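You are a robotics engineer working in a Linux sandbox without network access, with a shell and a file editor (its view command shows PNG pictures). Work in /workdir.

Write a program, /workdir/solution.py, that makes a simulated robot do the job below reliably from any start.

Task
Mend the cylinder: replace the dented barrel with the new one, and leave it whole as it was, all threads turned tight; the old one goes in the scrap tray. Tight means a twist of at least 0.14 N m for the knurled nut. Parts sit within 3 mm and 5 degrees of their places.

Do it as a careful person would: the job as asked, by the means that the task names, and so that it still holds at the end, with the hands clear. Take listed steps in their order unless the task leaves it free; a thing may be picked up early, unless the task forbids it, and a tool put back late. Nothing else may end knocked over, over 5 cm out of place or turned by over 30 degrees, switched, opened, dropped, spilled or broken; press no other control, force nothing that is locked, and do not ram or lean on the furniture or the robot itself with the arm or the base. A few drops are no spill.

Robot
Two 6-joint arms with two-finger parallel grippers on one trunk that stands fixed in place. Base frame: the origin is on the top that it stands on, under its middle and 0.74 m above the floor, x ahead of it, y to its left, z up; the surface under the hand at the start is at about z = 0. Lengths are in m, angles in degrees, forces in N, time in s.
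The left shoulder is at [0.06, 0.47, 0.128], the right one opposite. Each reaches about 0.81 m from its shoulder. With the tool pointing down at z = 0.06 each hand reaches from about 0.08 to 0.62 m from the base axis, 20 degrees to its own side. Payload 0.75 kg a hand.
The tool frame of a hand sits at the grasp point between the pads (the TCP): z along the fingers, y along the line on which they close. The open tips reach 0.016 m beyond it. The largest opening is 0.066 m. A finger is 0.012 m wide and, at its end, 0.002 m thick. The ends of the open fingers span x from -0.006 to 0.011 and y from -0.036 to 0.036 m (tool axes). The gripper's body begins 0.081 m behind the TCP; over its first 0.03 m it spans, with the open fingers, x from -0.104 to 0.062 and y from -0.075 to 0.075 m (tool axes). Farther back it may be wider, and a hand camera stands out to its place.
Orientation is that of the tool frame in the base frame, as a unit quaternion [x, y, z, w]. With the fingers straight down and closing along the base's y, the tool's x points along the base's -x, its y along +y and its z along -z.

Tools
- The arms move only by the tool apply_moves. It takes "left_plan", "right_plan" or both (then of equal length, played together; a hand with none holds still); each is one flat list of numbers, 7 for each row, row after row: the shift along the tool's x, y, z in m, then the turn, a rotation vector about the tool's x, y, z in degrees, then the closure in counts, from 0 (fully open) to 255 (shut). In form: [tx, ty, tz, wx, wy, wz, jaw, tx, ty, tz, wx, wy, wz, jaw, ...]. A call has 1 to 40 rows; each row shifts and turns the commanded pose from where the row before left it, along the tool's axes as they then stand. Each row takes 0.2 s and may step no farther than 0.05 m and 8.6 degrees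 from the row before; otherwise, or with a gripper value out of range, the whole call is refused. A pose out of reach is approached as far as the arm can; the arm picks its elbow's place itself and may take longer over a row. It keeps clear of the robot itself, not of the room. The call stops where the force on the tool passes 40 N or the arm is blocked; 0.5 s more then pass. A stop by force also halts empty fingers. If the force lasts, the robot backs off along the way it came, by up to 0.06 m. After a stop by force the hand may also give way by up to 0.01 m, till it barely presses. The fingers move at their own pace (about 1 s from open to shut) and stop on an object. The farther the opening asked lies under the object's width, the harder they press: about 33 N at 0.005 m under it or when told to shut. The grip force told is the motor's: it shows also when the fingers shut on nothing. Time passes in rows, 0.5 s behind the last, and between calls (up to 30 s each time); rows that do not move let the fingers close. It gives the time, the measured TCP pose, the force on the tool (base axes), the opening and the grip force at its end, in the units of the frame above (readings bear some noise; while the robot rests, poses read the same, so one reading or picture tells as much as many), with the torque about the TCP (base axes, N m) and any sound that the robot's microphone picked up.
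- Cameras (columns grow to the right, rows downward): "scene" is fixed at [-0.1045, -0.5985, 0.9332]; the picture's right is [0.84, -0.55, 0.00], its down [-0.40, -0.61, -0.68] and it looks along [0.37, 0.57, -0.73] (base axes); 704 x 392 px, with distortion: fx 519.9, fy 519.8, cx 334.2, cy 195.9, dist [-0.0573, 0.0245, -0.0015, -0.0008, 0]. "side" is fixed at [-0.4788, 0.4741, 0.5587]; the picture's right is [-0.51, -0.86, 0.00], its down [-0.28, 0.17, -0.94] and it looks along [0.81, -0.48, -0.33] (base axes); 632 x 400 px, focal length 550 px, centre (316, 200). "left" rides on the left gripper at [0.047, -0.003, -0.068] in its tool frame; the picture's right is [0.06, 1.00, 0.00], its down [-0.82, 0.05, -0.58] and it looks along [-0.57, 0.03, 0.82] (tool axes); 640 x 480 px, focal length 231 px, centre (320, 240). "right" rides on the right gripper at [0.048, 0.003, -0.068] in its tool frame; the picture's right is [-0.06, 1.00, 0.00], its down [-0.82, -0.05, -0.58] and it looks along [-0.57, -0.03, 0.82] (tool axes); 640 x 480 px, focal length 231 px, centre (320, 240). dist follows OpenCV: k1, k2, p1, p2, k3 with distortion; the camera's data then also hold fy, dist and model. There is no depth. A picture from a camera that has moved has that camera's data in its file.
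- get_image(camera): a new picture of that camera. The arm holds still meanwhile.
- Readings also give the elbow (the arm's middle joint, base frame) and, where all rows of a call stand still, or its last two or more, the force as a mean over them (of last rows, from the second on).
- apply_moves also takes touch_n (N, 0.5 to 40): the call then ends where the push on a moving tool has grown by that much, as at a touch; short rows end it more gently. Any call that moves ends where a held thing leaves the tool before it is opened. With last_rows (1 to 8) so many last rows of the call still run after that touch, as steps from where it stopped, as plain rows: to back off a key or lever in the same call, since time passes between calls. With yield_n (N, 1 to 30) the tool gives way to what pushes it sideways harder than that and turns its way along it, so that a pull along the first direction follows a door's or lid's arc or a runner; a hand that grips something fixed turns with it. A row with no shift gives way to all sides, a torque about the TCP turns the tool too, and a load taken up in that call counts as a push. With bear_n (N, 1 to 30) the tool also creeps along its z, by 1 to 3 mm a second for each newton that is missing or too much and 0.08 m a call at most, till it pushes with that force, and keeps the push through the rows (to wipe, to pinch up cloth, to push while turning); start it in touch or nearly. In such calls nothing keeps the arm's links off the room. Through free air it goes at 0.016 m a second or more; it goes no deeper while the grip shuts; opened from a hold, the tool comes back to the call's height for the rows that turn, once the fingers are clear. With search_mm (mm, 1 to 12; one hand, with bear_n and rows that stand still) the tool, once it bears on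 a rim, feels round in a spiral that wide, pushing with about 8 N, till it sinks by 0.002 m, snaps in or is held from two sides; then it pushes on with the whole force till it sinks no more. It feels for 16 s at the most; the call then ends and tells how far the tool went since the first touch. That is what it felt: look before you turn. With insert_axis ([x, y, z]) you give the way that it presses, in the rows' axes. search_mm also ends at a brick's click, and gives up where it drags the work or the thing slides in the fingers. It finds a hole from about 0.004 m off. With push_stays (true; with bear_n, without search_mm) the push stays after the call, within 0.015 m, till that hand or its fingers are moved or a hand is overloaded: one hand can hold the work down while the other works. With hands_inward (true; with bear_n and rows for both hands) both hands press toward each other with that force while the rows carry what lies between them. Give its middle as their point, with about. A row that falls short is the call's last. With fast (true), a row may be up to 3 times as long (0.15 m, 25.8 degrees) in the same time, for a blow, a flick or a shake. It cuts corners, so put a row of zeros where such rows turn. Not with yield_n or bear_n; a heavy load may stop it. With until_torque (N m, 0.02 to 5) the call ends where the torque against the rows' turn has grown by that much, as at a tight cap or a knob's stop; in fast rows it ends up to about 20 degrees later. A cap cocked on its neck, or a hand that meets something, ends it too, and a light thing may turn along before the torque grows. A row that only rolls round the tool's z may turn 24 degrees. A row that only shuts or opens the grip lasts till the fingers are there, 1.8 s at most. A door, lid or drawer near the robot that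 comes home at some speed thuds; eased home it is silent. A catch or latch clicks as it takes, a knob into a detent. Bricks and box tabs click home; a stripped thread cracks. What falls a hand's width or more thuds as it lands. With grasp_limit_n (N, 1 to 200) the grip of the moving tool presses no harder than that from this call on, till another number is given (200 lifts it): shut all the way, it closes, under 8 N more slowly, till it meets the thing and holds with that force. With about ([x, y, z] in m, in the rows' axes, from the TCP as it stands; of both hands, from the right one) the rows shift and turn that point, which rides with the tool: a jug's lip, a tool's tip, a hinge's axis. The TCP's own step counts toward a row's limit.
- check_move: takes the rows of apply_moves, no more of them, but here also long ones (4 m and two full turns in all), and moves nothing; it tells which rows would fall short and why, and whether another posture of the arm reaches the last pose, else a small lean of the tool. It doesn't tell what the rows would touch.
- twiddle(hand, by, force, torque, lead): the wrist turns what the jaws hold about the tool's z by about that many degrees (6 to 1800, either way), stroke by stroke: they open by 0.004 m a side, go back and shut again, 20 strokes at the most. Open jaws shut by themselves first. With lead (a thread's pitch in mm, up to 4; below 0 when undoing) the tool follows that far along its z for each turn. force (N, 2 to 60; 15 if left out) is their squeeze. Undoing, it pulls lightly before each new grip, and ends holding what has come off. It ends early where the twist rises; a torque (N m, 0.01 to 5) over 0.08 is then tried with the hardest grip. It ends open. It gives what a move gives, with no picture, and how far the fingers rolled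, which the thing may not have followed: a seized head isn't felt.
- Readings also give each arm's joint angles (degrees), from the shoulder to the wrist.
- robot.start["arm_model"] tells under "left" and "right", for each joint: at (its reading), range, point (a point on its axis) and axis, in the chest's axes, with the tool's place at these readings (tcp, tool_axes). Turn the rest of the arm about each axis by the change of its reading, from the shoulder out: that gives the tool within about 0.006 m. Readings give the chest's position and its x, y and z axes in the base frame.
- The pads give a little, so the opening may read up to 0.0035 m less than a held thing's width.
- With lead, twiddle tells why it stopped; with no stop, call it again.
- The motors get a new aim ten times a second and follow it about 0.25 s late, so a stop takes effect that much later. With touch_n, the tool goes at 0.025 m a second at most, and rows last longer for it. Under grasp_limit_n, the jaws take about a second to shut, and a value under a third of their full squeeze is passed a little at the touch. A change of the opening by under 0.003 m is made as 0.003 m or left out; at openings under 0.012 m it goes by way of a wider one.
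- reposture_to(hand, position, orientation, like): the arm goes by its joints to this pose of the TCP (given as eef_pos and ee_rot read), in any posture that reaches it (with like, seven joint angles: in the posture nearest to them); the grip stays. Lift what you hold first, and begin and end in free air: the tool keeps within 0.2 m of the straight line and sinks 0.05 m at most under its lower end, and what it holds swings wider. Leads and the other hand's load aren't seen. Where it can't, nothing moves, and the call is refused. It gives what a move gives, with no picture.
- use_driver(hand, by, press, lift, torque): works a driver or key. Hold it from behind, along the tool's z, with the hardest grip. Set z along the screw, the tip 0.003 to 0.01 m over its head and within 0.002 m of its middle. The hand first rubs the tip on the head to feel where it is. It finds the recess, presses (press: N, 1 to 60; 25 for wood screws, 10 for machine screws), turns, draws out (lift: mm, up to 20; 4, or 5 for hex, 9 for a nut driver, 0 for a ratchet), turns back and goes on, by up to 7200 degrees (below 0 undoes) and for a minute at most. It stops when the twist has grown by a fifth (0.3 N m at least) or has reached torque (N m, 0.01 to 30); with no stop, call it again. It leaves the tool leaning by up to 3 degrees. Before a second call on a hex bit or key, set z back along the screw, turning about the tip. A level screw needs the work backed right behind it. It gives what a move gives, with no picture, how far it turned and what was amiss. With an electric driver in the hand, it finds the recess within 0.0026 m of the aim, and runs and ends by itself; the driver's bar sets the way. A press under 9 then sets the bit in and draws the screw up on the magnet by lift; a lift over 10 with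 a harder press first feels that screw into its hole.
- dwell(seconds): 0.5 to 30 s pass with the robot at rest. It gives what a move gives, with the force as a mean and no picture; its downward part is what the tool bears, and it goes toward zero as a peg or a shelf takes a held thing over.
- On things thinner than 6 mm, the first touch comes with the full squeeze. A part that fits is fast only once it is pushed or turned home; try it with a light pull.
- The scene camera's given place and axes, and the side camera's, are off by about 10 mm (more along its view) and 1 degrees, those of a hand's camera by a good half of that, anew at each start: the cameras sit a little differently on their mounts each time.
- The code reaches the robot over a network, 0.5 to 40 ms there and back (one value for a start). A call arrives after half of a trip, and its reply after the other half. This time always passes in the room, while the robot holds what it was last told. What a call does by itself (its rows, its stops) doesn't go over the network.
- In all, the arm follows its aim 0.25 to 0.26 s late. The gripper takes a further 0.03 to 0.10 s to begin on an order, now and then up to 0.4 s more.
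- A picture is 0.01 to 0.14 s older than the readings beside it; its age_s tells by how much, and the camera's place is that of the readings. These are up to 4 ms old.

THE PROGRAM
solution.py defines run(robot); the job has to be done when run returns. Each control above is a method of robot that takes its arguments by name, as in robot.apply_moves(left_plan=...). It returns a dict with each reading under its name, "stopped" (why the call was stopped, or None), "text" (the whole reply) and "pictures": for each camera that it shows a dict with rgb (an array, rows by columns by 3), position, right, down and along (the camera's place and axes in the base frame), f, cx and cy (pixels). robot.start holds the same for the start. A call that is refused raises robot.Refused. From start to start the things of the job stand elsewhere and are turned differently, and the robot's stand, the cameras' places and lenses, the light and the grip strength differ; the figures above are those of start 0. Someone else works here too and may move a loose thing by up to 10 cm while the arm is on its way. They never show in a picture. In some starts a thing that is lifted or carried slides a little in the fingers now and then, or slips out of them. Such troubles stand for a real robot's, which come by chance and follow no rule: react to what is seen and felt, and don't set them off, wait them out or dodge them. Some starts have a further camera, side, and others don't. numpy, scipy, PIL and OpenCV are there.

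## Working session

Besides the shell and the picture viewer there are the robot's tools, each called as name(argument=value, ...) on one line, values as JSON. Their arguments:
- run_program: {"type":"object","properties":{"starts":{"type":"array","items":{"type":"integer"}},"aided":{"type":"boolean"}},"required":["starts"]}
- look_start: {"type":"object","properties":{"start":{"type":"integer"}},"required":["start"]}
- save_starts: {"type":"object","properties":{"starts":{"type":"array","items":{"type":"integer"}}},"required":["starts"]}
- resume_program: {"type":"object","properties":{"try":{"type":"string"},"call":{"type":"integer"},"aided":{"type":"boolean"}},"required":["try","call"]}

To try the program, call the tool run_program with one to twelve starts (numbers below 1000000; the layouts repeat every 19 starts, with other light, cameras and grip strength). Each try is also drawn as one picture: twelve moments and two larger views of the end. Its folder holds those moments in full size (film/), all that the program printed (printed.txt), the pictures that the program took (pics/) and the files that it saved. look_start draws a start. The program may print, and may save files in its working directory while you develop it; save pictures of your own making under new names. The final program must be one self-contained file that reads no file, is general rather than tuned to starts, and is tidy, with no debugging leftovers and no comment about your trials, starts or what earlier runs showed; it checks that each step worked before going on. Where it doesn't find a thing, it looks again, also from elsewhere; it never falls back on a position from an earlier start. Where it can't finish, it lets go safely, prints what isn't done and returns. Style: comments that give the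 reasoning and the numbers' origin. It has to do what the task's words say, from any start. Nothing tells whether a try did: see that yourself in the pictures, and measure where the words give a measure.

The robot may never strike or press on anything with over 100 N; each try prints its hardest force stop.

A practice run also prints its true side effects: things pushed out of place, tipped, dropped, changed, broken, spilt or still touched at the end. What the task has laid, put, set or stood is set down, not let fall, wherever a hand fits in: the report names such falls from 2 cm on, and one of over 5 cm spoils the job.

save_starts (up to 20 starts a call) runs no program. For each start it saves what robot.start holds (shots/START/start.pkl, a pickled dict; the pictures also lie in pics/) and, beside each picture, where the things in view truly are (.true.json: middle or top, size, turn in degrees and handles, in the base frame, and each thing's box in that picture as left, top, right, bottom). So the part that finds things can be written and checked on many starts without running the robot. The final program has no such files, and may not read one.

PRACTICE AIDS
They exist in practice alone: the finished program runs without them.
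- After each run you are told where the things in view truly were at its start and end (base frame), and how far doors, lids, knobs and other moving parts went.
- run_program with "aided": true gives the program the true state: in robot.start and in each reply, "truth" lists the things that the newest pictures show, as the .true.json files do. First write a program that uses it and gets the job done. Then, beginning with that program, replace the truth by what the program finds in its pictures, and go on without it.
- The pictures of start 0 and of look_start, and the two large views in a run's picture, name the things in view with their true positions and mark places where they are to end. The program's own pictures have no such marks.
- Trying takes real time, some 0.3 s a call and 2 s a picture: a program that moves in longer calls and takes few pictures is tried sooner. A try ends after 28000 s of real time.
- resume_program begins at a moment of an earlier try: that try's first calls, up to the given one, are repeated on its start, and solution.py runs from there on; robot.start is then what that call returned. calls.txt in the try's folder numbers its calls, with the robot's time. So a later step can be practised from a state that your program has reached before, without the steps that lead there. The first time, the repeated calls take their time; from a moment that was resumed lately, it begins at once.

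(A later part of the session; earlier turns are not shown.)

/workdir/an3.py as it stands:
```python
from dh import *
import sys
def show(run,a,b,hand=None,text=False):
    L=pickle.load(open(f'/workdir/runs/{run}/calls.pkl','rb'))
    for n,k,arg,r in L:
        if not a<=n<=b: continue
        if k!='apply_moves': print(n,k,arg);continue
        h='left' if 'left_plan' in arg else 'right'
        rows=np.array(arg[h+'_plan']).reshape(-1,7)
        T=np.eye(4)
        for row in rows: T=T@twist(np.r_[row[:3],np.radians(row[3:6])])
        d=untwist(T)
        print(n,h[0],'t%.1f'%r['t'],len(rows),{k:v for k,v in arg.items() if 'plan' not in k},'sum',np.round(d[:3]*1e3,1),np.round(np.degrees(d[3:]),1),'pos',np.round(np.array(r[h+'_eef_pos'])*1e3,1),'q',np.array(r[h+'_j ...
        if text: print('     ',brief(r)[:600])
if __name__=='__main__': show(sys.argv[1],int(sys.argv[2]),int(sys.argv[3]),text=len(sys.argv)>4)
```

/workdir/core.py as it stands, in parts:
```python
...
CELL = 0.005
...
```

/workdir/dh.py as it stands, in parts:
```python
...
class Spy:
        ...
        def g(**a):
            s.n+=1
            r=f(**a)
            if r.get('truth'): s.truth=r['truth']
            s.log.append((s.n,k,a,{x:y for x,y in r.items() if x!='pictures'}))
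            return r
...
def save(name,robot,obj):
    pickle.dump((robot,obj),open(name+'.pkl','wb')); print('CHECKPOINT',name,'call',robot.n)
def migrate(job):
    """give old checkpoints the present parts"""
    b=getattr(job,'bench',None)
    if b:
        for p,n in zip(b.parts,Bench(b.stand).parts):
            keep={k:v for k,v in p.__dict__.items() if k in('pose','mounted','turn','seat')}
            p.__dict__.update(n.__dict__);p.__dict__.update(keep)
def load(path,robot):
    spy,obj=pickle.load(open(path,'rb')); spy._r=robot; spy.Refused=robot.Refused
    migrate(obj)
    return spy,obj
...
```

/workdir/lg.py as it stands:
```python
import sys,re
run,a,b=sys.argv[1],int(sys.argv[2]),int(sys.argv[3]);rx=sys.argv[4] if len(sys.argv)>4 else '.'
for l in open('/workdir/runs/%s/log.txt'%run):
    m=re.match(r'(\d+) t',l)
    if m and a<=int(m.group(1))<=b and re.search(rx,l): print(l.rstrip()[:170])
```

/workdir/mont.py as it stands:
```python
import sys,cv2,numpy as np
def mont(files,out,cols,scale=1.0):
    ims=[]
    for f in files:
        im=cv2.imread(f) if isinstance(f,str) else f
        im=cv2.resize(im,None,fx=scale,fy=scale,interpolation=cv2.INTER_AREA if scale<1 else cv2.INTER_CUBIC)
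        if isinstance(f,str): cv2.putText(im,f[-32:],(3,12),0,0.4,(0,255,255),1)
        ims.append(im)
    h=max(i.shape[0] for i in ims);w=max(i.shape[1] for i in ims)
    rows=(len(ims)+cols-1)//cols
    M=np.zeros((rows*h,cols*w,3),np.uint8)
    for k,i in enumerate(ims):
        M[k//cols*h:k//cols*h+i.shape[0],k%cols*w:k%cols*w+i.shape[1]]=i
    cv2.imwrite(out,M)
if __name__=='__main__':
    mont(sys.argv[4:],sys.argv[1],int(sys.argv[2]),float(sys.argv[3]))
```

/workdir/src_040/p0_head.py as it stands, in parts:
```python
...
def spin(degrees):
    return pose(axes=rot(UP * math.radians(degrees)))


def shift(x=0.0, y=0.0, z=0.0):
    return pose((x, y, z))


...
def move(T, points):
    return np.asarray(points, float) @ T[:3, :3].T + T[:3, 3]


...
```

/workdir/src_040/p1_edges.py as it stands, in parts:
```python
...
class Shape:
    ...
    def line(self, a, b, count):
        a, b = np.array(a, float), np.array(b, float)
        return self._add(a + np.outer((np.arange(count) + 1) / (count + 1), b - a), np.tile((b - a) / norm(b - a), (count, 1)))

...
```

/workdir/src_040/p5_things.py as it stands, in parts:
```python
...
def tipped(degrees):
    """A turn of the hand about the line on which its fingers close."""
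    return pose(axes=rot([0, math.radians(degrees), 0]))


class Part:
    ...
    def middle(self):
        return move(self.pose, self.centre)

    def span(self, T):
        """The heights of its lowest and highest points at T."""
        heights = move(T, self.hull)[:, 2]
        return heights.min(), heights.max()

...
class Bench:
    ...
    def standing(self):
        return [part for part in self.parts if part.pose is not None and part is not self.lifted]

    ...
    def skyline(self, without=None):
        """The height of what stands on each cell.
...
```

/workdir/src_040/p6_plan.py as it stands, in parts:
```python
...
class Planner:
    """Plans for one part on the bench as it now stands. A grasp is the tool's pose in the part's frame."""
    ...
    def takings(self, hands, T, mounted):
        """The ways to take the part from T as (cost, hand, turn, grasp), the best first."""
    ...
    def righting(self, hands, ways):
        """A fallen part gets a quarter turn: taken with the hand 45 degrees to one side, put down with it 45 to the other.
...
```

```bash
cd /workdir; grep -nE "STEP|TAKE|PUT|SAY|DROP|search|ROLL|FAIL|END" runs/038_start77/log.txt | tail -50; cat /tmp/sol_drop.py; cat dh.py
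```

```text
686:1527 t2324  TAKE nut 3 left turn 54 tilt 180  (0.231 0.310 0.0198 axis 105 TIP 179)
692:1542 t2344  PUT nut 3 onto the cylinder via
697:1557 t2359 SAY the nut 3 does not stay where it is put; looking again
706:1570 t2388   search nut 3  0.77 (0.231 0.311 -0.0022 0) best raw 0.87
707:1573 t2396   search nut 3 near 0.89 (0.231 0.311 0.0196 axis 41 TIP 179) best raw 0.89
708:1573 t2396  TAKE nut 3 left turn 42 tilt 180  (0.231 0.311 0.0196 axis 41 TIP 179)
714:1584 t2414  PUT nut 3 onto the cylinder via
719:1598 t2428  TAKE nut 3 left turn 42 tilt 180  (0.231 0.310 0.0198 axis 48 TIP 179)
725:1611 t2446  PUT nut 3 onto the cylinder via
730:1626 t2461  TAKE nut 3 left turn 42 tilt 180  (0.231 0.309 0.0203 axis 52 TIP 180)
736:1638 t2479  PUT nut 3 onto the cylinder via
741:1653 t2494  TAKE nut 3 left turn 42 tilt 180  (0.230 0.309 0.0200 axis 5 TIP 180)
747:1671 t2517  PUT nut 3 onto the cylinder via
752:1685 t2530  TAKE nut 3 left turn 42 tilt 180  (0.231 0.309 0.0198 axis 76 TIP 180)
758:1698 t2549  PUT nut 3 onto the cylinder via
763:1712 t2563  TAKE nut 3 left turn 42 tilt 180  (0.231 0.310 0.0202 axis -33 TIP 180)
769:1728 t2584  PUT nut 3 onto the cylinder via
774:1743 t2599 SAY the nut 3 does not stay where it is put; looking again
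783:1756 t2628   search nut 3  0.76 (0.229 0.311 -0.0015 0) best raw 0.86
784:1759 t2636   search nut 3 near 0.87 (0.229 0.310 0.0194 axis -139 TIP 179) best raw 0.87
785:1759 t2636  TAKE nut 3 left turn 54 tilt 180  (0.229 0.310 0.0194 axis -139 TIP 179)
791:1772 t2656  PUT nut 3 onto the cylinder via
796:1787 t2670  TAKE nut 3 left turn 57 tilt 180  (0.230 0.311 0.0200 axis 70 TIP 180)
802:1800 t2688  PUT nut 3 onto the cylinder via
807:1815 t2703  TAKE nut 3 left turn 54 tilt 180  (0.230 0.309 0.0201 axis 10 TIP 179)
813:1829 t2722  PUT nut 3 onto the cylinder via
818:1844 t2737  TAKE nut 3 left turn 48 tilt 180  (0.230 0.309 0.0201 axis 30 TIP 179)
824:1859 t2758  PUT nut 3 onto the cylinder via
829:1874 t2772  TAKE nut 3 left turn 45 tilt 180  (0.230 0.310 0.0199 axis -97 TIP 180)
835:1888 t2791  PUT nut 3 onto the cylinder via
840:1904 t2807  TAKE nut 3 left turn 39 tilt 180  (0.231 0.309 0.0199 axis 42 TIP 180)
846:1921 t2829  PUT nut 3 onto the cylinder via
851:1936 t2843 SAY the nut 3 does not stay where it is put; looking again
860:1949 t2872   search nut 3  0.75 (0.231 0.310 -0.0022 0) best raw 0.85
861:1952 t2880   search nut 3 near 0.90 (0.231 0.309 0.0195 axis 56 TIP 179) best raw 0.90
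862:1952 t2880  TAKE nut 3 left turn 42 tilt 180  (0.231 0.309 0.0195 axis 56 TIP 180)
868:1963 t2898  PUT nut 3 onto the cylinder via
873:1978 t2913  TAKE nut 3 left turn 42 tilt 180  (0.231 0.310 0.0204 axis -98 TIP 180)
879:1990 t2930  PUT nut 3 onto the cylinder via
884:2005 t2945  TAKE nut 3 left turn 42 tilt 180  (0.230 0.310 0.0200 axis 133 TIP 179)
890:2017 t2963  PUT nut 3 onto the cylinder via
895:2032 t2978  TAKE nut 3 left turn 42 tilt 180  (0.230 0.310 0.0201 axis -109 TIP 179)
901:2048 t2999  PUT nut 3 onto the cylinder via
906:2063 t3014  TAKE nut 3 left turn 42 tilt 180  (0.230 0.311 0.0203 axis -99 TIP 180)
912:2080 t3036  PUT nut 3 onto the cylinder via
917:2095 t3051  TAKE nut 3 left turn 42 tilt 180  (0.230 0.310 0.0202 axis -95 TIP 179)
923:2108 t3070  PUT nut 3 onto the cylinder via
928:2124 t3086 SAY the nut 3 does not stay where it is put; looking again
931:    try: do(job);log('END')
934:    job.mend();log('MENDED');verify(job)
import sys; sys.path.insert(0,'/workdir')
import dev
C,O,N='end cover','dented barrel','new barrel'
def n(*a): return {('nut %d'%(k//10),k%10) for k in a}
PLAN={57:n(11,31,22),77:n(12,22,32,42),59:n(12,22)|{(C,2)},72:n(21,42,12),74:n(12,32)|{(N,1)},60:n(12,22),63:{(N,1)},64:{(N,1)},69:n(32,42),70:n(42)|{(N,1)},71:{(N,1)},75:n(12)|{(N,1)}}
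def run(robot):
    dev.drops(PLAN[dev.start_no()])
    dev.go(robot,do=dev.mend_verify)
"""dev harness: call counting, checkpoints"""
import sys; sys.path.insert(0,'/workdir')
from core import *
import pickle, os, time
np.set_printoptions(precision=4,suppress=True,linewidth=200)
class Spy:
    def __init__(s,robot,n=0):
        s._r=robot; s.n=n; s.start=robot.start; s.Refused=robot.Refused; s.truth=robot.start.get('truth'); s.log=[]
    def __getattr__(s,k):
        if k.startswith('_'): raise AttributeError(k)
        f=getattr(s._r,k)
        def g(**a):
            s.n+=1
            r=f(**a)
            if r.get('truth'): s.truth=r['truth']
            s.log.append((s.n,k,a,{x:y for x,y in r.items() if x!='pictures'}))
            return r
        return g
    def __getstate__(s): return {'n':s.n,'start':s.start,'log':s.log,'truth':s.truth}
    def __setstate__(s,d): s.__dict__.update(d)
def save(name,robot,obj):
    pickle.dump((robot,obj),open(name+'.pkl','wb')); print('CHECKPOINT',name,'call',robot.n)
def migrate(job):
    """give old checkpoints the present parts"""
    b=getattr(job,'bench',None)
    if b:
        for p,n in zip(b.parts,Bench(b.stand).parts):
            keep={k:v for k,v in p.__dict__.items() if k in('pose','mounted','turn','seat')}
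            p.__dict__.update(n.__dict__);p.__dict__.update(keep)
def load(path,robot):
    spy,obj=pickle.load(open(path,'rb')); spy._r=robot; spy.Refused=robot.Refused
    migrate(obj)
    return spy,obj
def things(tr,name): return [t for t in tr if t['name']==name]
def brief(r):
    keys=('left_','right_','chest','t:','left joints','right joints')
    return ' | '.join(l for l in r['text'].split('\n') if not l.startswith(keys))
```

```bash
cd /workdir; grep -nE "STEP|TAKE|PUT|SAY|DROP|search|ROLL|FAIL|END" runs/038_start70/log.txt | tail -40;  grep -nE "STEP|TAKE|PUT|SAY|DROP|search|ROLL|FAIL|END" runs/038_start72/log.txt | tail -40
```

```text
669:1520 t2288  PUT nut 4 onto the cylinder via
674:1535 t2302  TAKE nut 4 left turn 48 tilt 180  (0.231 0.244 0.0194 axis 3 TIP 179)
680:1547 t2319  PUT nut 4 onto the cylinder via
685:1562 t2334  TAKE nut 4 left turn 48 tilt 180  (0.231 0.244 0.0198 axis -64 TIP 180)
691:1580 t2357  PUT nut 4 onto the cylinder via
696:1595 t2371  TAKE nut 4 left turn 48 tilt 180  (0.230 0.245 0.0203 axis -72 TIP 180)
702:1611 t2392  PUT nut 4 onto the cylinder via
707:1628 t2409 SAY the nut 4 does not stay where it is put; looking again
716:1641 t2438   search nut 4  0.74 (0.231 0.243 -0.0014 -2) best raw 0.84
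717:1644 t2445   search nut 4 near 0.85 (0.230 0.245 0.0194 axis 27 TIP 179) best raw 0.85
718:1644 t2445  TAKE nut 4 left turn 45 tilt 180  (0.231 0.245 0.0194 axis 27 TIP 179)
724:1655 t2462  PUT nut 4 onto the cylinder via
729:1670 t2477  TAKE nut 4 left turn 45 tilt 180  (0.230 0.245 0.0202 axis -70 TIP 179)
735:1685 t2498  PUT nut 4 onto the cylinder via
740:1701 t2513  TAKE nut 4 left turn 45 tilt 180  (0.231 0.244 0.0201 axis -130 TIP 179)
746:1715 t2532  PUT nut 4 onto the cylinder via
751:1730 t2547  TAKE nut 4 left turn 45 tilt 180  (0.231 0.245 0.0200 axis -115 TIP 179)
757:1746 t2568  PUT nut 4 onto the cylinder via
762:1761 t2583  TAKE nut 4 left turn 45 tilt 180  (0.230 0.246 0.0199 axis 11 TIP 179)
769:1785 t2611  PUT nut 4 onto the cylinder via
774:1801 t2627  TAKE nut 4 left turn 45 tilt 180  (0.231 0.245 0.0204 axis -108 TIP 180)
782:1835 t2665  PUT nut 4 onto the cylinder via
788:1862 t2691 SAY the nut 4 does not stay where it is put; looking again
797:1875 t2719   search nut 4  0.74 (0.229 0.247 -0.0016 -2) best raw 0.84
798:1878 t2727   search nut 4 near 0.75 (0.232 0.246 0.0192 axis -177 TIP 179) best raw 0.75
799:1878 t2727  TAKE nut 4 left turn 48 tilt 180  (0.232 0.246 0.0192 axis -177 TIP 180)
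807:1913 t2766  PUT nut 4 onto the cylinder via
813:1940 t2792  TAKE nut 4 left turn 48 tilt 180  (0.232 0.246 0.0203 axis -44 TIP 180)
821:1976 t2832  PUT nut 4 onto the cylinder via
827:2002 t2857  TAKE nut 4 left turn 48 tilt 180  (0.232 0.247 0.0201 axis -61 TIP 179)
835:2038 t2897  PUT nut 4 onto the cylinder via
841:2065 t2924  TAKE nut 4 left turn 51 tilt 180  (0.235 0.249 0.0201 axis -5 TIP 179)
849:2101 t2964  PUT nut 4 onto the cylinder via
855:2128 t2991  TAKE nut 4 left turn 54 tilt 180  (0.240 0.253 0.0202 axis -75 TIP 180)
863:2164 t3031  PUT nut 4 onto the cylinder via
869:2191 t3057  TAKE nut 4 left turn 54 tilt 180  (0.245 0.257 0.0199 axis -148 TIP 180)
877:2227 t3096  PUT nut 4 onto the cylinder via
883:2254 t3122 SAY the nut 4 does not stay where it is put; looking again
886:    try: do(job);log('END')
889:    job.mend();log('MENDED');verify(job)
12:26 t61   search new barrel  0.73 (0.306 -0.004 -0.0031 -1) best raw 0.73
13:26 t61 STEP 0 nut 1 to one side
14:26 t61  TAKE nut 1 left turn 228 tilt 5  (0.150 0.056 0.1600 -1)
29:62 t153  PUT nut 1 to one side 
36:79 t173 STEP 1 nut 2 to one side
37:79 t173  TAKE nut 2 left turn 291 tilt 0  (0.197 0.100 0.1600 -1)
49:114 t260  DROP nut 2 (0.197 0.101 0.1853 -70)
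50:118 t263 SAY the nut 2 has slipped out of the fingers; looking again
59:130 t289   search nut 2  0.87 (0.198 0.102 0.1676 -1) best raw 0.87
61:133 t295   search nut 2 near 0.91 (0.197 0.101 0.1659 -1) best raw 0.91
62:133 t295  TAKE nut 2 left turn 291 tilt 0  (0.197 0.100 0.1659 -1)
70:147 t311  PUT nut 2 to one side 
71:147 t311 SAY the nut 2 does not go to one side; looking again
73:147 t311  PUT nut 2 to one side 
74:147 t311 SAY the nut 2 does not go to one side; looking again
76:147 t311  PUT nut 2 to one side 
77:147 t311 SAY the nut 2 does not go to one side; looking again
79:147 t311  PUT nut 2 to one side 
80:147 t311 SAY the nut 2 does not go to one side; looking again
82:147 t311  PUT nut 2 to one side 
83:147 t311 SAY the nut 2 does not go to one side; looking again
85:147 t311  PUT nut 2 to one side 
86:147 t311 SAY the nut 2 does not go to one side; looking again
88:147 t311  PUT nut 2 to one side 
89:147 t311 SAY the nut 2 does not go to one side; looking again
92:    try: do(job);log('END')
95:    job.mend();log('MENDED');verify(job)
```

```bash
cd /workdir; sed -n 36,96p runs/038_start72/log.txt; grep -nE "STEP|TAKE|PUT|SAY|DROP|search|ROLL|FAIL|END" runs/038_start77/log.txt | sed -n '30,100p' | head -70
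```

```text
79 t173 STEP 1 nut 2 to one side
79 t173  TAKE nut 2 left turn 291 tilt 0  (0.197 0.100 0.1600 -1)
83 t181    locate left True 0.90 [-0.2 0.2 0.1|0.1 -0.1 0.1]
83 t181    confirm nut 2 True 0.94 [0.0 0.0 0.0|0.0 0.0 0.0] True rise 0.0
88 t186   felt 0.6 5 off [-0.2  0.4  0.6]
91 t194     stroke -168 -0.02 gap 0.0204
93 t203     stroke -168 -0.04 gap 0.0204
97 t213     stroke -168 -0.07 gap 0.0204
100 t224     stroke -168 -0.02 gap 0.0208
102 t232     stroke -168 -0.02 gap 0.0208
104 t241     stroke -168 -0.07 gap 0.0204
106 t250     stroke -168 -0.02 gap 0.0204
113 t258   felt 0.0 4 off [ 0.1 -0.2  0.7]
114 t260  DROP nut 2 (0.197 0.101 0.1853 -70)
118 t263 SAY the nut 2 has slipped out of the fingers; looking again
118 t263  RECOVER 0.0
120 t266  SURVEY
122 t269    locate left True 0.85 [0.1 0.8 -0.2|0.3 -0.1 0.0]
124 t276    locate left True 0.86 [-0.1 -0.2 0.2|0.3 -0.0 0.0]
126 t282    locate left True 0.91 [0.1 0.3 -0.3|0.1 0.0 -0.0]
128 t286    locate left True 0.87 [-0.0 0.3 -0.2|0.1 0.0 0.1]
130 t289    locate left True 0.82 [-0.0 -0.5 -0.3|0.1 -0.1 -0.0]
130 t289  surveyed ['(0.275 0.227 0.0000 -55)', '(0.144 -0.240 0.0000 88)'] (0.174 0.078 0.0000 -1) (0.005 0.006 0.0000 0)
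130 t289   search nut 2  0.87 (0.198 0.102 0.1676 -1) best raw 0.87
133 t295    locate left True 0.83 [-0.3 0.2 -0.3|0.1 -0.2 0.0]
133 t295   search nut 2 near 0.91 (0.197 0.101 0.1659 -1) best raw 0.91
133 t295  TAKE nut 2 left turn 291 tilt 0  (0.197 0.100 0.1659 -1)
135 t299    locate left True 0.83 [0.3 -0.2 0.2|0.0 0.1 0.1]
135 t299    confirm nut 2 True 0.94 [0.0 0.0 -0.5|0.0 0.0 0.0] True rise 5.5
140 t304   felt 0.0 5 off [-0.1  0.3 -1.3]
145 t310   felt 0.0 4 off [-0.   0.5  0.4]
147 t311    hold 0.97 [-0.4 0.1 -2.6|-0.0 -0.4 -0.0] 0.0206
147 t311    locate left True 0.88 [-0.2 -0.0 0.3|0.1 -0.0 0.1]
147 t311  taken 0.0206 33.3
147 t311  PUT nut 2 to one side 
147 t311 SAY the nut 2 does not go to one side; looking again
147 t311  RECOVER 0.0206
147 t311  PUT nut 2 to one side 
147 t311 SAY the nut 2 does not go to one side; looking again
147 t311  RECOVER 0.0206
147 t311  PUT nut 2 to one side 
147 t311 SAY the nut 2 does not go to one side; looking again
147 t311  RECOVER 0.0206
147 t311  PUT nut 2 to one side 
147 t311 SAY the nut 2 does not go to one side; looking again
147 t311  RECOVER 0.0206
147 t311  PUT nut 2 to one side 
147 t311 SAY the nut 2 does not go to one side; looking again
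147 t311  RECOVER 0.0206
147 t311  PUT nut 2 to one side 
147 t311 SAY the nut 2 does not go to one side; looking again
147 t311  RECOVER 0.0206
147 t311  PUT nut 2 to one side 
147 t311 SAY the nut 2 does not go to one side; looking again
147 t311 Traceback (most recent call last):
  File "/workdir/dev.py", line 66, in go
    try: do(job);log('END')
         ~~^^^^^
  File "/workdir/dev.py", line 108, in mend_verify
    job.mend();log('MENDED');verify(job)
    ~~~~~~~~^^
199:431 t741 STEP 8 nut 1 onto the cylinder
200:431 t741  TAKE nut 1 left turn 291 tilt 0  (0.268 0.421 0.0040 54)
204:444 t759  DROP nut 1 (0.268 0.421 0.0867 -14)
205:448 t762 SAY the nut 1 has slipped out of the fingers; looking again
214:461 t792   search nut 1  0.00 False best raw 0.71
219:472 t829   search nut 1  0.71 (0.276 0.441 0.0046 0) best raw 0.71
220:475 t854   search nut 1 near 0.86 (0.272 0.432 0.0153 axis 66 TIP 89) best raw 0.86
221:475 t854  TAKE nut 1 left turn 0 tilt 105  (0.272 0.432 0.0154 axis 66 TIP 89)
227:487 t878  PUT nut 1 onto the cylinder via
232:503 t897  TAKE nut 1 left turn 0 tilt 45  (0.379 0.465 0.0109 axis 0 TIP 90)
238:522 t920  PUT nut 1 onto the cylinder via
244:538 t940  TAKE nut 1 left turn 78 tilt 0  (0.391 0.465 0.0009 -80)
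250:551 t958  PUT nut 1 onto the cylinder 
274:623 t1086 STEP 9 nut 2 onto the cylinder
275:623 t1086  TAKE nut 2 left turn 300 tilt 0  (0.267 0.484 0.0041 63)
279:634 t1103  DROP nut 2 (0.269 0.485 0.0885 3)
281:638 t1106 SAY the nut 2 has slipped out of the fingers; looking again
290:651 t1137   search nut 2  0.76 (0.279 0.409 0.0132 axis -155 TIP 90) best raw 0.76
291:654 t1148   search nut 2 near 0.92 (0.279 0.408 0.0156 axis -155 TIP 90) best raw 0.92
292:654 t1148  TAKE nut 2 left turn 0 tilt 90  (0.279 0.408 0.0155 axis -155 TIP 90)
298:666 t1174  PUT nut 2 onto the cylinder via
303:681 t1193  TAKE nut 2 left turn 0 tilt 45  (0.380 0.430 0.0114 axis 0 TIP 89)
309:694 t1210  PUT nut 2 onto the cylinder via
315:709 t1229  TAKE nut 2 left turn 78 tilt 0  (0.391 0.430 0.0006 -86)
321:723 t1248  PUT nut 2 onto the cylinder 
346:791 t1372 STEP 10 nut 3 onto the cylinder
347:791 t1372  TAKE nut 3 left turn 291 tilt 0  (0.145 0.306 0.0005 6)
353:806 t1392  DROP nut 3 (0.146 0.306 0.0863 -63)
354:810 t1395 SAY the nut 3 has slipped out of the fingers; looking again
363:823 t1424   search nut 3  0.84 (0.185 0.329 -0.0018 0) best raw 0.84
365:826 t1432   search nut 3 near 0.91 (0.184 0.331 0.0196 axis -138 TIP 179) best raw 0.91
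366:826 t1432  TAKE nut 3 left turn 75 tilt 180  (0.184 0.331 0.0196 axis -138 TIP 180)
375:839 t1452  PUT nut 3 onto the cylinder via
382:854 t1468  TAKE nut 3 left turn 75 tilt 180  (0.151 0.310 0.0201 axis 179 TIP 179)
390:868 t1488  PUT nut 3 onto the cylinder via
397:883 t1502  TAKE nut 3 left turn 81 tilt 180  (0.151 0.308 0.0197 axis -159 TIP 179)
406:897 t1522  PUT nut 3 onto the cylinder via
413:913 t1538  TAKE nut 3 left turn 81 tilt 180  (0.149 0.310 0.0196 axis -130 TIP 180)
422:925 t1556  PUT nut 3 onto the cylinder via
429:939 t1570  TAKE nut 3 left turn 84 tilt 180  (0.150 0.309 0.0201 axis -179 TIP 180)
438:952 t1589  PUT nut 3 onto the cylinder via
445:967 t1604  TAKE nut 3 left turn 84 tilt 180  (0.150 0.310 0.0197 axis 145 TIP 180)
454:979 t1622  PUT nut 3 onto the cylinder via
461:995 t1638 SAY the nut 3 does not stay where it is put; looking again
470:1008 t1667   search nut 3  0.74 (0.150 0.307 -0.0015 0) best raw 0.84
472:1011 t1675   search nut 3 near 0.90 (0.150 0.310 0.0198 axis -67 TIP 179) best raw 0.90
473:1011 t1675  TAKE nut 3 left turn 60 tilt 180  (0.150 0.310 0.0198 axis -67 TIP 180)
482:1023 t1694  PUT nut 3 onto the cylinder via
487:1039 t1710  TAKE nut 3 left turn 63 tilt 180  (0.230 0.311 0.0200 axis -132 TIP 179)
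493:1051 t1728  PUT nut 3 onto the cylinder via
498:1065 t1741  TAKE nut 3 left turn 63 tilt 180  (0.230 0.310 0.0203 axis -105 TIP 180)
504:1077 t1759  PUT nut 3 onto the cylinder via
509:1091 t1772  TAKE nut 3 left turn 60 tilt 180  (0.230 0.310 0.0204 axis -89 TIP 180)
516:1110 t1796  PUT nut 3 onto the cylinder via
521:1124 t1810  TAKE nut 3 left turn 60 tilt 180  (0.230 0.310 0.0203 axis -134 TIP 179)
527:1136 t1827  PUT nut 3 onto the cylinder via
532:1151 t1842  TAKE nut 3 left turn 60 tilt 180  (0.230 0.310 0.0201 axis 52 TIP 179)
538:1166 t1862  PUT nut 3 onto the cylinder via
543:1180 t1876 SAY the nut 3 does not stay where it is put; looking again
552:1193 t1905   search nut 3  0.77 (0.231 0.309 -0.0012 0) best raw 0.87
553:1196 t1913   search nut 3 near 0.88 (0.231 0.309 0.0198 axis -69 TIP 179) best raw 0.88
554:1196 t1913  TAKE nut 3 left turn 51 tilt 180  (0.231 0.309 0.0198 axis -69 TIP 179)
560:1210 t1933  PUT nut 3 onto the cylinder via
565:1225 t1948  TAKE nut 3 left turn 51 tilt 180  (0.229 0.310 0.0199 axis -60 TIP 180)
571:1240 t1968  PUT nut 3 onto the cylinder via
576:1255 t1983  TAKE nut 3 left turn 51 tilt 180  (0.230 0.310 0.0203 axis -74 TIP 180)
582:1268 t2002  PUT nut 3 onto the cylinder via
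587:1285 t2019  TAKE nut 3 left turn 51 tilt 180  (0.230 0.310 0.0197 axis 48 TIP 180)
593:1300 t2039  PUT nut 3 onto the cylinder via
598:1314 t2053  TAKE nut 3 left turn 48 tilt 180  (0.231 0.309 0.0200 axis -145 TIP 179)
```

```bash
cd /workdir; cat > t26.py <<'E'
from dh import *
spy,job=pickle.load(open('runs/038_start77/step10.pkl','rb'));migrate(job);b=job.bench;p=b.nuts[2]
print(job.hands[0].name)
for x,y in ((.184,.331),(.23,.31)):
    T=shift(x,y)@spin(40)@tipped(180);p.pose=shift(z=-p.span(T)[0])@T;p.mounted=False
    pl=Planner(b,p);ways=pl.takings(job.hands,p.pose,False)
    print([(round(c,1),h.name,t,round(g.tilt),g.price) for c,h,t,g in ways])
    t0=time.time();best=pl.righting(job.hands,ways);print(best[0],best[1].name,best[2],best[3].tilt,best[4][0],time.time()-t0)
    spots=pl.spots(job.hands,p.middle,24,.04)
    print(np.array([s[:2,3] for s in spots]).round(3).tolist())
E
python3 t26.py
```

```text
left
[(np.float64(1.6), 'left', np.int64(126), 180, 1.05), (np.float64(1.6), 'left', np.int64(126), 180, 1.05), (np.float64(1.8), 'left', np.int64(120), 165, 1.3833333333333333), (np.float64(2.7), 'left', np.int64(318), 165, 1.3833333333333333), (np.float64(3.0), 'left', np.int64(87), 150, 1.7166666666666668), (np.float64(3.8), 'left', np.int64(141), 150, 1.7166666666666668), (np.float64(4.9), 'left', np.int64(81), 135, 2.05), (np.float64(12.8), 'left', np.int64(144), 135, 2.05)]
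9.476056985946412 left 126 180.0 [[-1.      0.0087  0.      0.225 ]
 [ 0.0087  1.      0.      0.285 ]
 [-0.      0.     -1.      0.02  ]
 [ 0.      0.      0.      1.    ]] 4.612504720687866
[[0.185, 0.325], [0.225, 0.325], [0.15, 0.305], [0.185, 0.285], [0.225, 0.285], [0.26, 0.305], [0.11, 0.295], [0.26, 0.265], [0.295, 0.325], [0.295, 0.285], [0.295, 0.245], [0.33, 0.305], [0.33, 0.265], [0.35, 0.34], [0.355, 0.38], [0.33, 0.225], [0.365, 0.285], [0.355, 0.42], [0.365, 0.245], [0.385, 0.32], [0.39, 0.36], [0.34, 0.185], [0.355, 0.46], [0.39, 0.4]]
[(np.float64(1.1), 'left', np.int64(93), 180, 1.05), (np.float64(1.1), 'left', np.int64(93), 180, 1.05), (np.float64(1.4), 'left', np.int64(84), 165, 1.3833333333333333), (np.float64(1.6), 'left', np.int64(102), 165, 1.3833333333333333), (np.float64(1.7), 'left', np.int64(75), 150, 1.7166666666666668), (np.float64(2.8), 'left', np.int64(27), 150, 1.7166666666666668), (np.float64(3.6), 'left', np.int64(66), 135, 2.05), (np.float64(5.8), 'left', np.int64(6), 135, 2.05)]
8.801088338708073 left 93 180.0 [[-1.      0.0087  0.      0.23  ]
 [ 0.0087  1.      0.      0.31  ]
 [-0.      0.     -1.      0.02  ]
 [ 0.      0.      0.      1.    ]] 4.996610164642334
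[[0.23, 0.31], [0.23, 0.27], [0.19, 0.31], [0.27, 0.31], [0.19, 0.27], [0.27, 0.27], [0.155, 0.29], [0.305, 0.29], [0.305, 0.25], [0.325, 0.325], [0.115, 0.295], [0.345, 0.29], [0.345, 0.25], [0.355, 0.355], [0.325, 0.215], [0.375, 0.32], [0.355, 0.395], [0.38, 0.27], [0.365, 0.215], [0.395, 0.355], [0.345, 0.18], [0.355, 0.435], [0.395, 0.395], [0.385, 0.18]]
```

```bash
cd /workdir; python3 lg.py 038_start74 235 285; python3 an3.py 038_start74 250 270; cat runs/038_start74/printed.txt
```

```text
237 t510   felt 1.6 8 off [-0.2 -0.7  1.8]
240 t512    confirm nut 4 True 0.89 [0.0 -0.1 0.4|0.0 0.0 0.0] False (0.280 -0.346 0.0006 -36)
240 t512 STEP 4 end cover to one side
240 t512  TAKE end cover right turn 90 tilt 0  (0.187 -0.023 0.1400 0)
244 t521    locate right True 0.89 [0.2 0.1 0.1|-0.1 -0.1 -0.1]
244 t521    confirm end cover True 0.94 [0.0 0.0 0.0|0.0 0.0 0.0] True rise 0.0
246 t522    locate right True 0.90 [0.0 -0.1 0.3|-0.0 -0.0 -0.0]
246 t522    confirm end cover True 0.94 [0.0 0.0 0.0|0.0 0.0 0.0] True rise 0.0
251 t528   felt 0.0 5 off [ 0.2 -0.  -2.5]
256 t533   felt 0.8 3 off [ 0.3  0.5 -0.8]
258 t536    hold 0.96 [-0.1 -0.0 0.7|-0.0 -0.0 0.2] 0.0595
258 t536    locate right True 0.82 [0.2 0.0 -0.6|-0.1 -0.1 -0.1]
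258 t536  taken 0.0595 32.8
258 t536  PUT end cover to one side
261 t542    hold 0.97 [-0.0 0.0 0.0|-0.1 -0.0 -0.1] 0.0595
263 t546    hold 0.93 [-0.0 -0.0 0.0|0.0 -0.0 -0.0] 0.0595
273 t555   felt 2.0 8 off [0.2 0.1 2. ]
276 t559    confirm end cover True 0.97 [0.3 0.1 -0.3|-0.0 0.0 -0.0] False (0.396 -0.250 0.0052 0)
276 t559 STEP 5 dented barrel into the scrap tray
276 t559  TAKE dented barrel right turn 90 tilt 6  (0.187 -0.023 0.0700 0)
280 t566    locate right True 0.91 [0.1 0.0 0.1|-0.1 -0.0 -0.0]
280 t566    confirm dented barrel True 0.94 [0.0 0.0 0.1|0.0 0.0 0.0] True rise 0.1
282 t569    locate right True 0.86 [0.1 -0.2 0.3|-0.1 -0.0 -0.1]
282 t569    confirm dented barrel True 0.90 [0.0 0.0 -0.0|0.0 0.0 0.0] True rise 0.1
250 r t527.0 3 {} sum [-0.4 -0.1 12.4] [ 0.1  0.7 -0.1] pos [185.1 -23.1 161.8] q [ 74.6  21.   73.8  -0.5  84.6 -15.2] F [1.6, 5.2, 1.2] 
251 r t528.1 3 {} sum [ 0.2 -0.7 16.9] [-0.3  1.4  0.1] pos [185.6 -24.  152.6] q [ 74.6  21.2  75.3  -0.7  83.1 -15.2] F [0.7, 1.2, 3.3] 
252 r t529.1 2 {} sum [ -1.4   0.6 -11.3] [ 0.2 -1.  -0. ] pos [185.5 -24.  155.8] q [ 74.7  21.2  74.7  -0.9  83.8 -15.1] F [-1.0, -5.9, -3.3] 
253 r t530.2 2 {} sum [0. 0. 0.] [0. 0. 0.] pos [185.4 -23.9 155.9] q [ 74.7  21.2  74.7  -0.8  83.8 -15.1] F [-0.4, -3.2, 0.3] 
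254 r t531.1 2 {} sum [  1.2  -1.8 -15.2] [ 0.2 -1.4  0.3] pos [185.9 -24.3 159. ] q [ 74.5  21.2  74.1  -0.7  84.6 -14.8] F [-0.4, -1.9, -4.9] 
255 r t532.3 3 {} sum [-0.7  1.9 -4. ] [ 0.1 -0.1 -0.7] pos [185.5 -24.4 160.2] q [ 74.6  21.1  73.9  -0.7  84.9 -15. ] F [0.1, 0.2, -4.7] 
256 r t533.4 3 {} sum [-0.3 -0.6 -5.2] [-0.  -0.2  0.1] pos [185.7 -23.3 166.3] q [ 74.6  21.1  72.8  -0.7  85.8 -15.1] F [-1.0, -0.3, -5.5] 
257 r t535.5 8 {} sum [ -2.3  -1.3 -21.1] [-0.5  2.   0.2] pos [185.8 -22.7 202.1] q [ 74.6  21.1  65.9  -0.7  92.6 -15.2] F [-1.9, -7.5, -5.4] 
258 get_image {'camera': 'right'}
259 r t540.6 18 {} sum [ 225.  -213.2   -1.5] [ 0.6  1.1 -0.1] pos [ 396.7 -249.6  206.6] q [ 33.6   8.2  83.7  -0.7  87.8 -56.3] F [-5.0, -2.2, -5.3] 
260 r t542.3 6 {} sum [  0.1   5.4 104.4] [-0.4 -0.1 -0.2] pos [ 395.6 -250.1  105.1] q [ 33.6  11.6  98.9  -0.7  69.1 -56.1] F [1.7, -0.1, 0.8] 
261 get_image {'camera': 'right'}
262 r t545.6 13 {} sum [ 0.3  2.3 69.4] [ 0.1  0.  -0.2] pos [ 393.3 -246.4   39.6] q [ 34.1  16.7 105.3  -0.7  57.  -56.3] F [-2.2, 0.8, 3.9] 
263 get_image {'camera': 'right'}
264 r t546.6 2 {} sum [ 2.1 -0.9 -3.6] [ 0.6 -0.5  0.7] pos [ 392.5 -248.    36.1] q [ 34.   16.8 105.9  -0.6  56.3 -56.3] F [1.9, 3.0, 1.5] 
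265 r t547.5 2 {} sum [ 1.3 -1.2 -2.3] [-0.1  0.1 -0. ] pos [ 393.2 -250.3   36.1] q [ 33.6  16.8 105.9  -0.6  56.4 -56.3] F [1.8, 2.4, -1.5] 
266 r t548.5 2 {} sum [-2.5 -0.9  6.9] [-0.7  0.7 -0.1] pos [ 393.3 -250.4   34.4] q [ 33.6  17.3 105.5  -0.5  56.9 -56.7] F [-7.0, -3.8, 1.0] 
267 r t549.4 2 {} sum [1.8 2.8 6.3] [-0.2  0.2 -0. ] pos [ 394.2 -249.4   32.4] q [ 33.6  17.4 105.8  -0.5  56.  -56.6] F [-0.9, 1.4, 4.7] 
268 r t550.3 2 {} sum [0.2 0.2 2.8] [-0.1  0.1 -0.1] pos [ 393.4 -250.6   26.5] q [ 33.7  18.1 106.   -0.9  55.7 -56.2] F [-3.5, -0.4, 2.5] 
269 r t551.3 2 {} sum [-0.4 -2.6  0.3] [ 0.2 -0.4  0.4] pos [ 393.4 -250.5   26.1] q [ 33.7  18.2 106.   -0.9  55.7 -56.4] F [-6.3, -3.2, 2.9] 
270 r t552.2 2 {} sum [0.9 1.5 3.7] [-0.2  0.1  0. ] pos [ 395.  -249.8   24.4] q [ 33.7  18.5 106.   -0.8  55.  -56.3] F [-1.1, 0.8, 4.8] 
329 the new barrel has slipped out of the fingers; looking again
512 the nut 1 has slipped out of the fingers; looking again
531 the right arm fell short; looking again
706 the nut 3 is not where it was; looking again
```

```bash
cd /workdir; cat > t27.py <<'E'
from dh import *
L=pickle.load(open(f'runs/{sys.argv[1]}/looks.pkl','rb'))
last=None
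for l in L:
    for t in l['truth'] or []:
        if sys.argv[2] in t['name']:
            cur=(t.get('centre'),t.get('yaw'),t.get('size'))
            if cur!=last: print(l['n'],l['hand'],cur)
            last=cur
            seen=l['n']
print([l['n'] for l in L if any(sys.argv[2] in t['name'] for t in l['truth'] or [])][:60])
print({t['name'] for l in L for t in l['truth'] or []})
E
python3 t27.py 038_start74 leaf; grep -n "surveyed" runs/038_start74/log.txt | head -3
```

```text
7 right ([0.464, 0.043, 0.133], -108.0, [0.42, 0.193, 0.265])
263 right ([0.479, 0.036, 0.133], -104.0, [0.42, 0.193, 0.265])
276 right ([0.487, 0.034, 0.133], -102.0, [0.42, 0.193, 0.265])
[7, 9, 15, 18, 20, 22, 24, 26, 31, 58, 79, 114, 118, 120, 131, 135, 171, 175, 177, 188, 192, 224, 227, 229, 240, 244, 246, 258, 261, 263, 276, 280, 282, 294, 297, 299, 311, 315, 317, 333, 335, 339, 341, 344, 348, 350, 360, 364, 366, 376, 379, 381, 393, 397, 399, 411, 414, 416, 425, 428]
{'leaflet', 'knurled nut', 'blue parts tray', 'new barrel', 'scrap tray', 'end cover', 'dented barrel'}
11:26 t57  surveyed ['(0.187 -0.198 0.0000 77)', '(0.211 0.295 0.0000 89)'] (0.187 -0.023 0.0000 0) (0.001 0.005 0.0000 0)
149:341 t658  surveyed ['(0.185 -0.210 0.0000 78)', '(0.211 0.296 0.0000 -89)'] (0.187 -0.023 0.0000 0) (-0.001 0.004 0.0000 0)
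232:525 t923  surveyed ['(0.186 -0.198 0.0000 77)', '(0.210 0.296 0.0000 -89)'] (0.187 -0.023 0.0000 0) (-0.001 0.004 0.0000 0)
```

```bash
cd /workdir; cat pics.py; python3 pics.py 038_start74 258 261 263 276; cat src/p4*.py
```

```text
"""pics.py RUN call [call...] -> v/m.png montage of the pictures taken at (or next after) these calls"""
import sys,glob,os
from mont import mont
def picmap(run):
    calls=[int(l.split()[0]) for l in open(f'runs/{run}/calls.txt') if 'get_image' in l]
    fs=[f for f in sorted(glob.glob(f'runs/{run}/pics/*.png'),key=lambda f:int(os.path.basename(f).split('_')[0])) if not os.path.basename(f).startswith('000')]
    return dict(zip(calls[len(calls)-len(fs):],fs))
if __name__=='__main__':
    m=picmap(sys.argv[1]);fs=[m[min(c for c in m if c>=int(a))] for a in sys.argv[2:]]
    print(fs);mont(fs,'v/m.png',2 if len(fs)<5 else 3,1.0 if len(fs)<5 else .75)
['runs/038_start74/pics/297_right.png', 'runs/038_start74/pics/300_right.png', 'runs/038_start74/pics/303_right.png', 'runs/038_start74/pics/316_right.png']
# ---------------------------------------------------------------- the bench as a map

CELL = 0.005
CELLS = np.stack(np.meshgrid(np.arange(-0.25, 0.75, CELL), np.arange(-0.75, 0.75, CELL), indexing="ij"), -1)


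def cell_of(points):
    index = np.rint((np.asarray(points)[..., :2] - CELLS[0, 0]) / CELL).astype(int)
    return tuple(np.moveaxis(np.clip(index, 0, np.array(CELLS.shape[:2]) - 1), -1, 0))


def footprint(T, half_x, half_y):
    """Each cell's distance from a rectangle; negative inside it."""
    beyond = abs((CELLS - T[:2, 3]) @ spin(heading(T))[:2, :2]) - (half_x, half_y)
    return np.linalg.norm(np.maximum(beyond, 0), axis=2) + np.minimum(beyond.max(2), 0)


def grow(grid, radius):
    size = 2 * round(radius / CELL) + 1
    return cv2.dilate(grid.astype(np.float32), cv2.getStructuringElement(cv2.MORPH_ELLIPSE, (size, size)))


def tint(colours):
    """Colour without brightness, as a complex number: its angle is the hue and its size the saturation."""
    r, g, b = np.moveaxis(np.log(colours + 4), -1, 0)
    return r - (g + b) / 2 + 0.866j * (g - b)


def wood_tint(pic):
    """Most of what lies above the fingers in a hand's picture is bench."""
    tints = tint(pic.image[:pic.height * 2 // 5:2, ::2]).ravel()
    warm = tints[(abs(tints) > 0.15) & (abs(np.angle(tints) - 0.63) < 0.35)]
    return complex(np.median(warm.real), np.median(warm.imag))


def hues(colours, wood):
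    """Which colours are wood, paint or metal. They are judged against the wood, as the cameras differ in saturation."""
    ratio = tint(colours) / wood
    strength, hue, lit = abs(ratio), np.degrees(np.angle(ratio)), colours.max(-1) > 40

    def near(angle, width):
        return lit & (abs(wrap(hue - angle)) < width)

    # Brass is a little yellower and much deeper than the wood; where it glares it is paler but yellower still.
    brass = near(24, 21) & (strength > 0.55) & (strength + hue / 18 > 1.7)
    return {"wood": (abs(ratio - 1.12) < 0.45) & (colours[..., 1] > 55) & ~brass, "brass": brass,
            "red": near(-36, 16) & (strength > 1.2), "blue": near(185, 35) & (strength > 0.5)}


class View:
    """A hand's picture with the camera's pose, and what the hand holds in front of it."""

    def __init__(self, hand, pic):
        self.pic, self.camera, self.wood = pic, hand.camera, hand.wood
        self.hiding = [(hand.part.shape, hand.held)] if hand.part else []

    def hues_at(self, points, hiding):
        local = move(inv(self.camera), points)
        pixels = self.pic.project(local)
        seen = self.pic.shows(pixels) & (local[..., 2] > 0.01)
        for shape, T in hiding:
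            seen[seen] = ~shape.hides(move(inv(T), self.camera[:3, 3]), move(inv(T), points[seen]))
        return {"seen": seen, **{name: found & seen for name, found in hues(self.pic.colours(pixels), self.wood).items()}}

    def level(self, z):
        """The colours of the map's cells at this height. Slanting views are left out, as they err too much."""
        near = np.linalg.norm(CELLS - self.camera[:2, 3], axis=2) < 1.5 * self.camera[2, 3]
        found = self.hues_at(np.dstack([CELLS, np.full(CELLS.shape[:2], z)]), self.hiding)
        return {name: cells & near for name, cells in found.items()}


def find_patch(views, colour, z, outside):
    """Where a flat pattern covers most of this colour and least wood: the share of it in that colour, and its pose.

    `outside(xy)` is the distance from the pattern in its own axes.
    """
    levels = [view.level(z) for view in views]
    wood, paint = (sum(level[name].astype(np.float32) for level in levels) for name in ("wood", colour))
    evidence = ((paint - wood) / np.maximum(paint + wood, 1)).astype(np.float32)
    span = np.arange(-24, 25) * CELL
    around, best = np.stack(np.meshgrid(span, span, indexing="ij"), -1), (0.0, None)
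    for yaw in range(-90, 90, 3):
        inside = np.clip(0.5 - outside(around @ spin(yaw)[:2, :2]) / CELL, 0, 1).astype(np.float32)
        score = cv2.filter2D(evidence, -1, inside / inside.sum(), borderType=cv2.BORDER_CONSTANT)
        if score.max() > best[0]:
            best = (float(score.max()), shift(*CELLS.reshape(-1, 2)[score.argmax()]) @ spin(yaw))
    return best


def outside_nuts(xy):
    return np.linalg.norm(abs(xy) - 23 * MM, axis=-1) - 10.8 * MM


def outside_tray(xy):
    return (abs(xy) - TRAY_HALF).max(-1)


def recognise(view):
    """Find the whole cylinder with a hand whose tilt is not yet known.

    The four brass heads give the top; a search through the tilts then lays the rest onto the picture.
    Returns the fit's quality and the cylinder's pose as this hand sees it.
    """
    pic, camera, top = view.pic, view.camera, shift(z=(NUT_SEAT + 20) * MM)
    things = Bench(np.eye(4)).landmarks()
    share, heads = find_patch([view], "brass", top[2, 3], outside_nuts)
    best = (0.0, None)
    if share < 0.25:
        return best

    def fitted(T, low, spread):
        def edges_at(M):
            points, ways = visible_edges(pic, camera, moved(M @ T, things))
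            high = move(inv(M @ T), points)[:, 2] > low
            return points[high], ways[high]

        return fit_pose(edges_at, pic, camera, T @ top, spread, [4, 3, 3, 2, 2, 1.5, 1.5, 1, 1, 0.8])[0] @ T

    for quarter in (0, 90):
        rough = fitted(heads @ spin(quarter), (NUT_SEAT - 1) * MM, spread_of(15, 4))
        points, ways = visible_edges(pic, inv(rough) @ camera, things)
        tilts = np.arange(-8, 8.1, 0.7)
        poses = rough @ top @ grid_of([0], [0], [-4 * MM, 0, 4 * MM], tilts, tilts, [-2, 0, 2]) @ inv(top)
        low = points[:, 2] < COVER_SEAT * MM
        if low.sum() > 30:
            for T in poses[np.argsort(-scan(pic, camera, points[low], ways[low], poses, 2))[:8]]:
                T = fitted(T, -1, spread_of(10, 3))
                best = max(best, (support(pic, camera, moved(T, things))[0], T), key=first)
    return best
```

View /workdir/runs/038_start74/film.png

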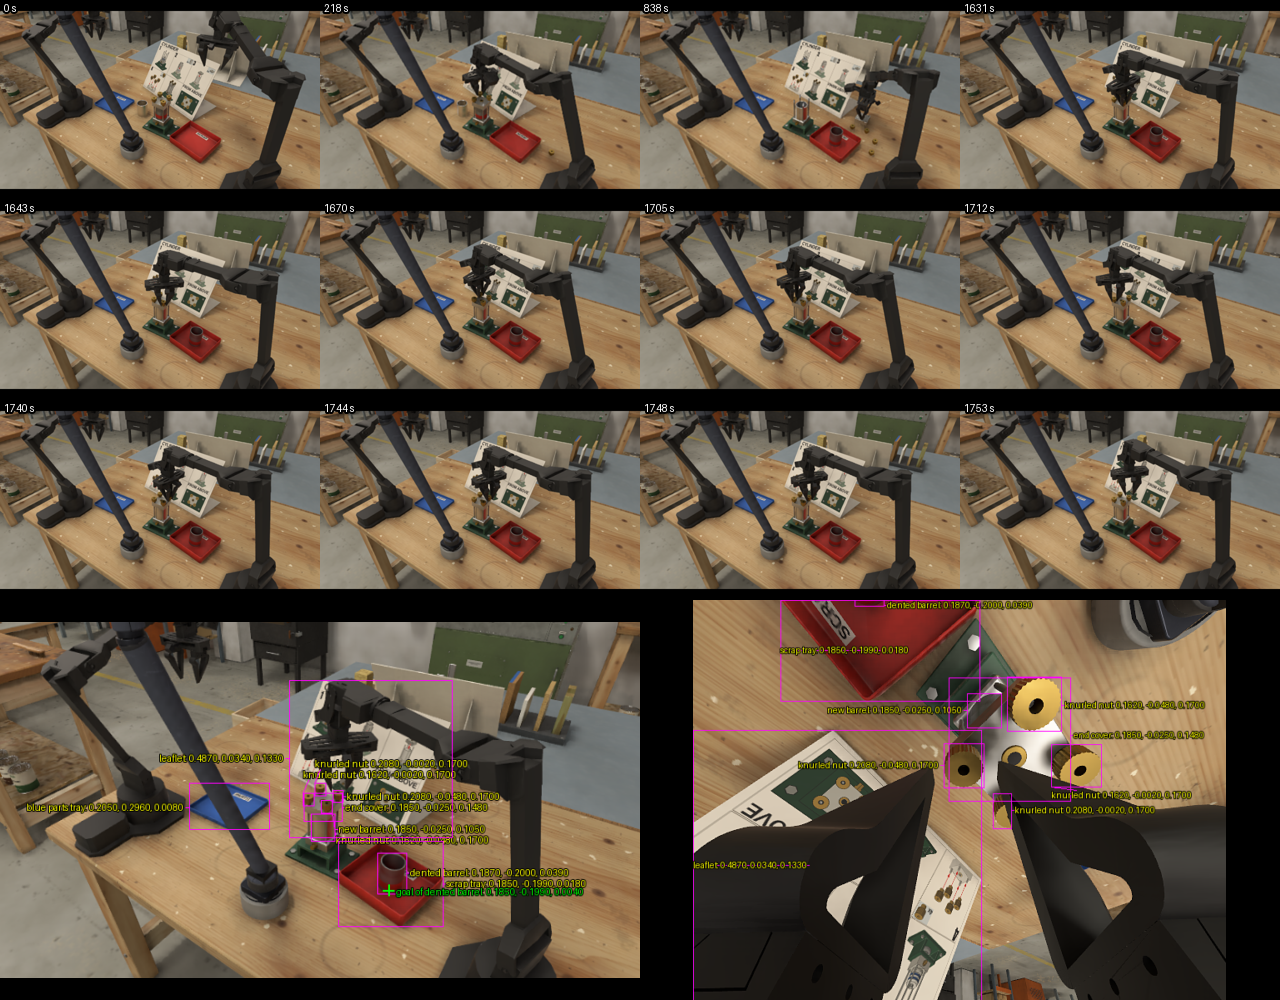

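```bash
cd /workdir; cat > t28.py <<'E'
from dh import *
import glob
from PIL import Image,ImageDraw
def draw(run,b,tr):
    sk=b.skyline();img=np.zeros(sk.shape+(3,),np.uint8);img[...]=(np.clip(sk/.275,0,1)*200)[...,None].astype(np.uint8);img[b.bare&(sk<.004)]=(150,110,60)
    sl=(slice(40,190),slice(40,260));img=img[sl][::-1,::-1];S=2
    im=Image.fromarray(img).resize((img.shape[1]*S,img.shape[0]*S),0);d=ImageDraw.Draw(im)
    def px(x,y): return ((259-(y+.75)/CELL+.5)*S,(189-(x+.25)/CELL+.5)*S)
    for t in tr:
        if t['name']=='leaflet':
            T=shift(*t['centre'][:2])@spin(t['yaw']);a,c=t['size'][0]/2,t['size'][1]/2
            d.line([px(*move(T,[sx*a,sy*c,0])[:2]) for sx,sy in((1,1),(1,-1),(-1,-1),(-1,1),(1,1))],fill=(255,0,0))
    for p in b.standing():
        if not p.mounted:
            x,y=px(*p.middle[:2]);d.ellipse([x-3,y-3,x+3,y+3],outline=(0,255,0))
    d.text((2,2),run,fill=(255,255,0));return im
if __name__=='__main__':
    ims=[]
    for run in sys.argv[1:]:
        spy,job=pickle.load(open(f'runs/{run}/step6.pkl','rb'));migrate(job)
        L=pickle.load(open(f'runs/{run}/looks.pkl','rb'));tr=[t for l in L for t in l['truth'] or [] if t['name']=='leaflet'][:1]
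        ims.append(draw(run+' L%d'%(int(run.split('start')[1])%19),job.bench,tr))
    w,h=ims[0].size;n=4 if len(ims)>9 else 3;M=Image.new('RGB',(w*n,h*math.ceil(len(ims)/n)))
    for k,im in enumerate(ims): M.paste(im,(k%n*w,k//n*h))
    M.save('v/m2.png')
E
python3 t28.py 038_start74 $(cd runs; ls -d 034_start* ) 037_start112 037_start113 037_start114 037_start115 037_start116 037_start117 037_start118
```

```text
(no output)
```

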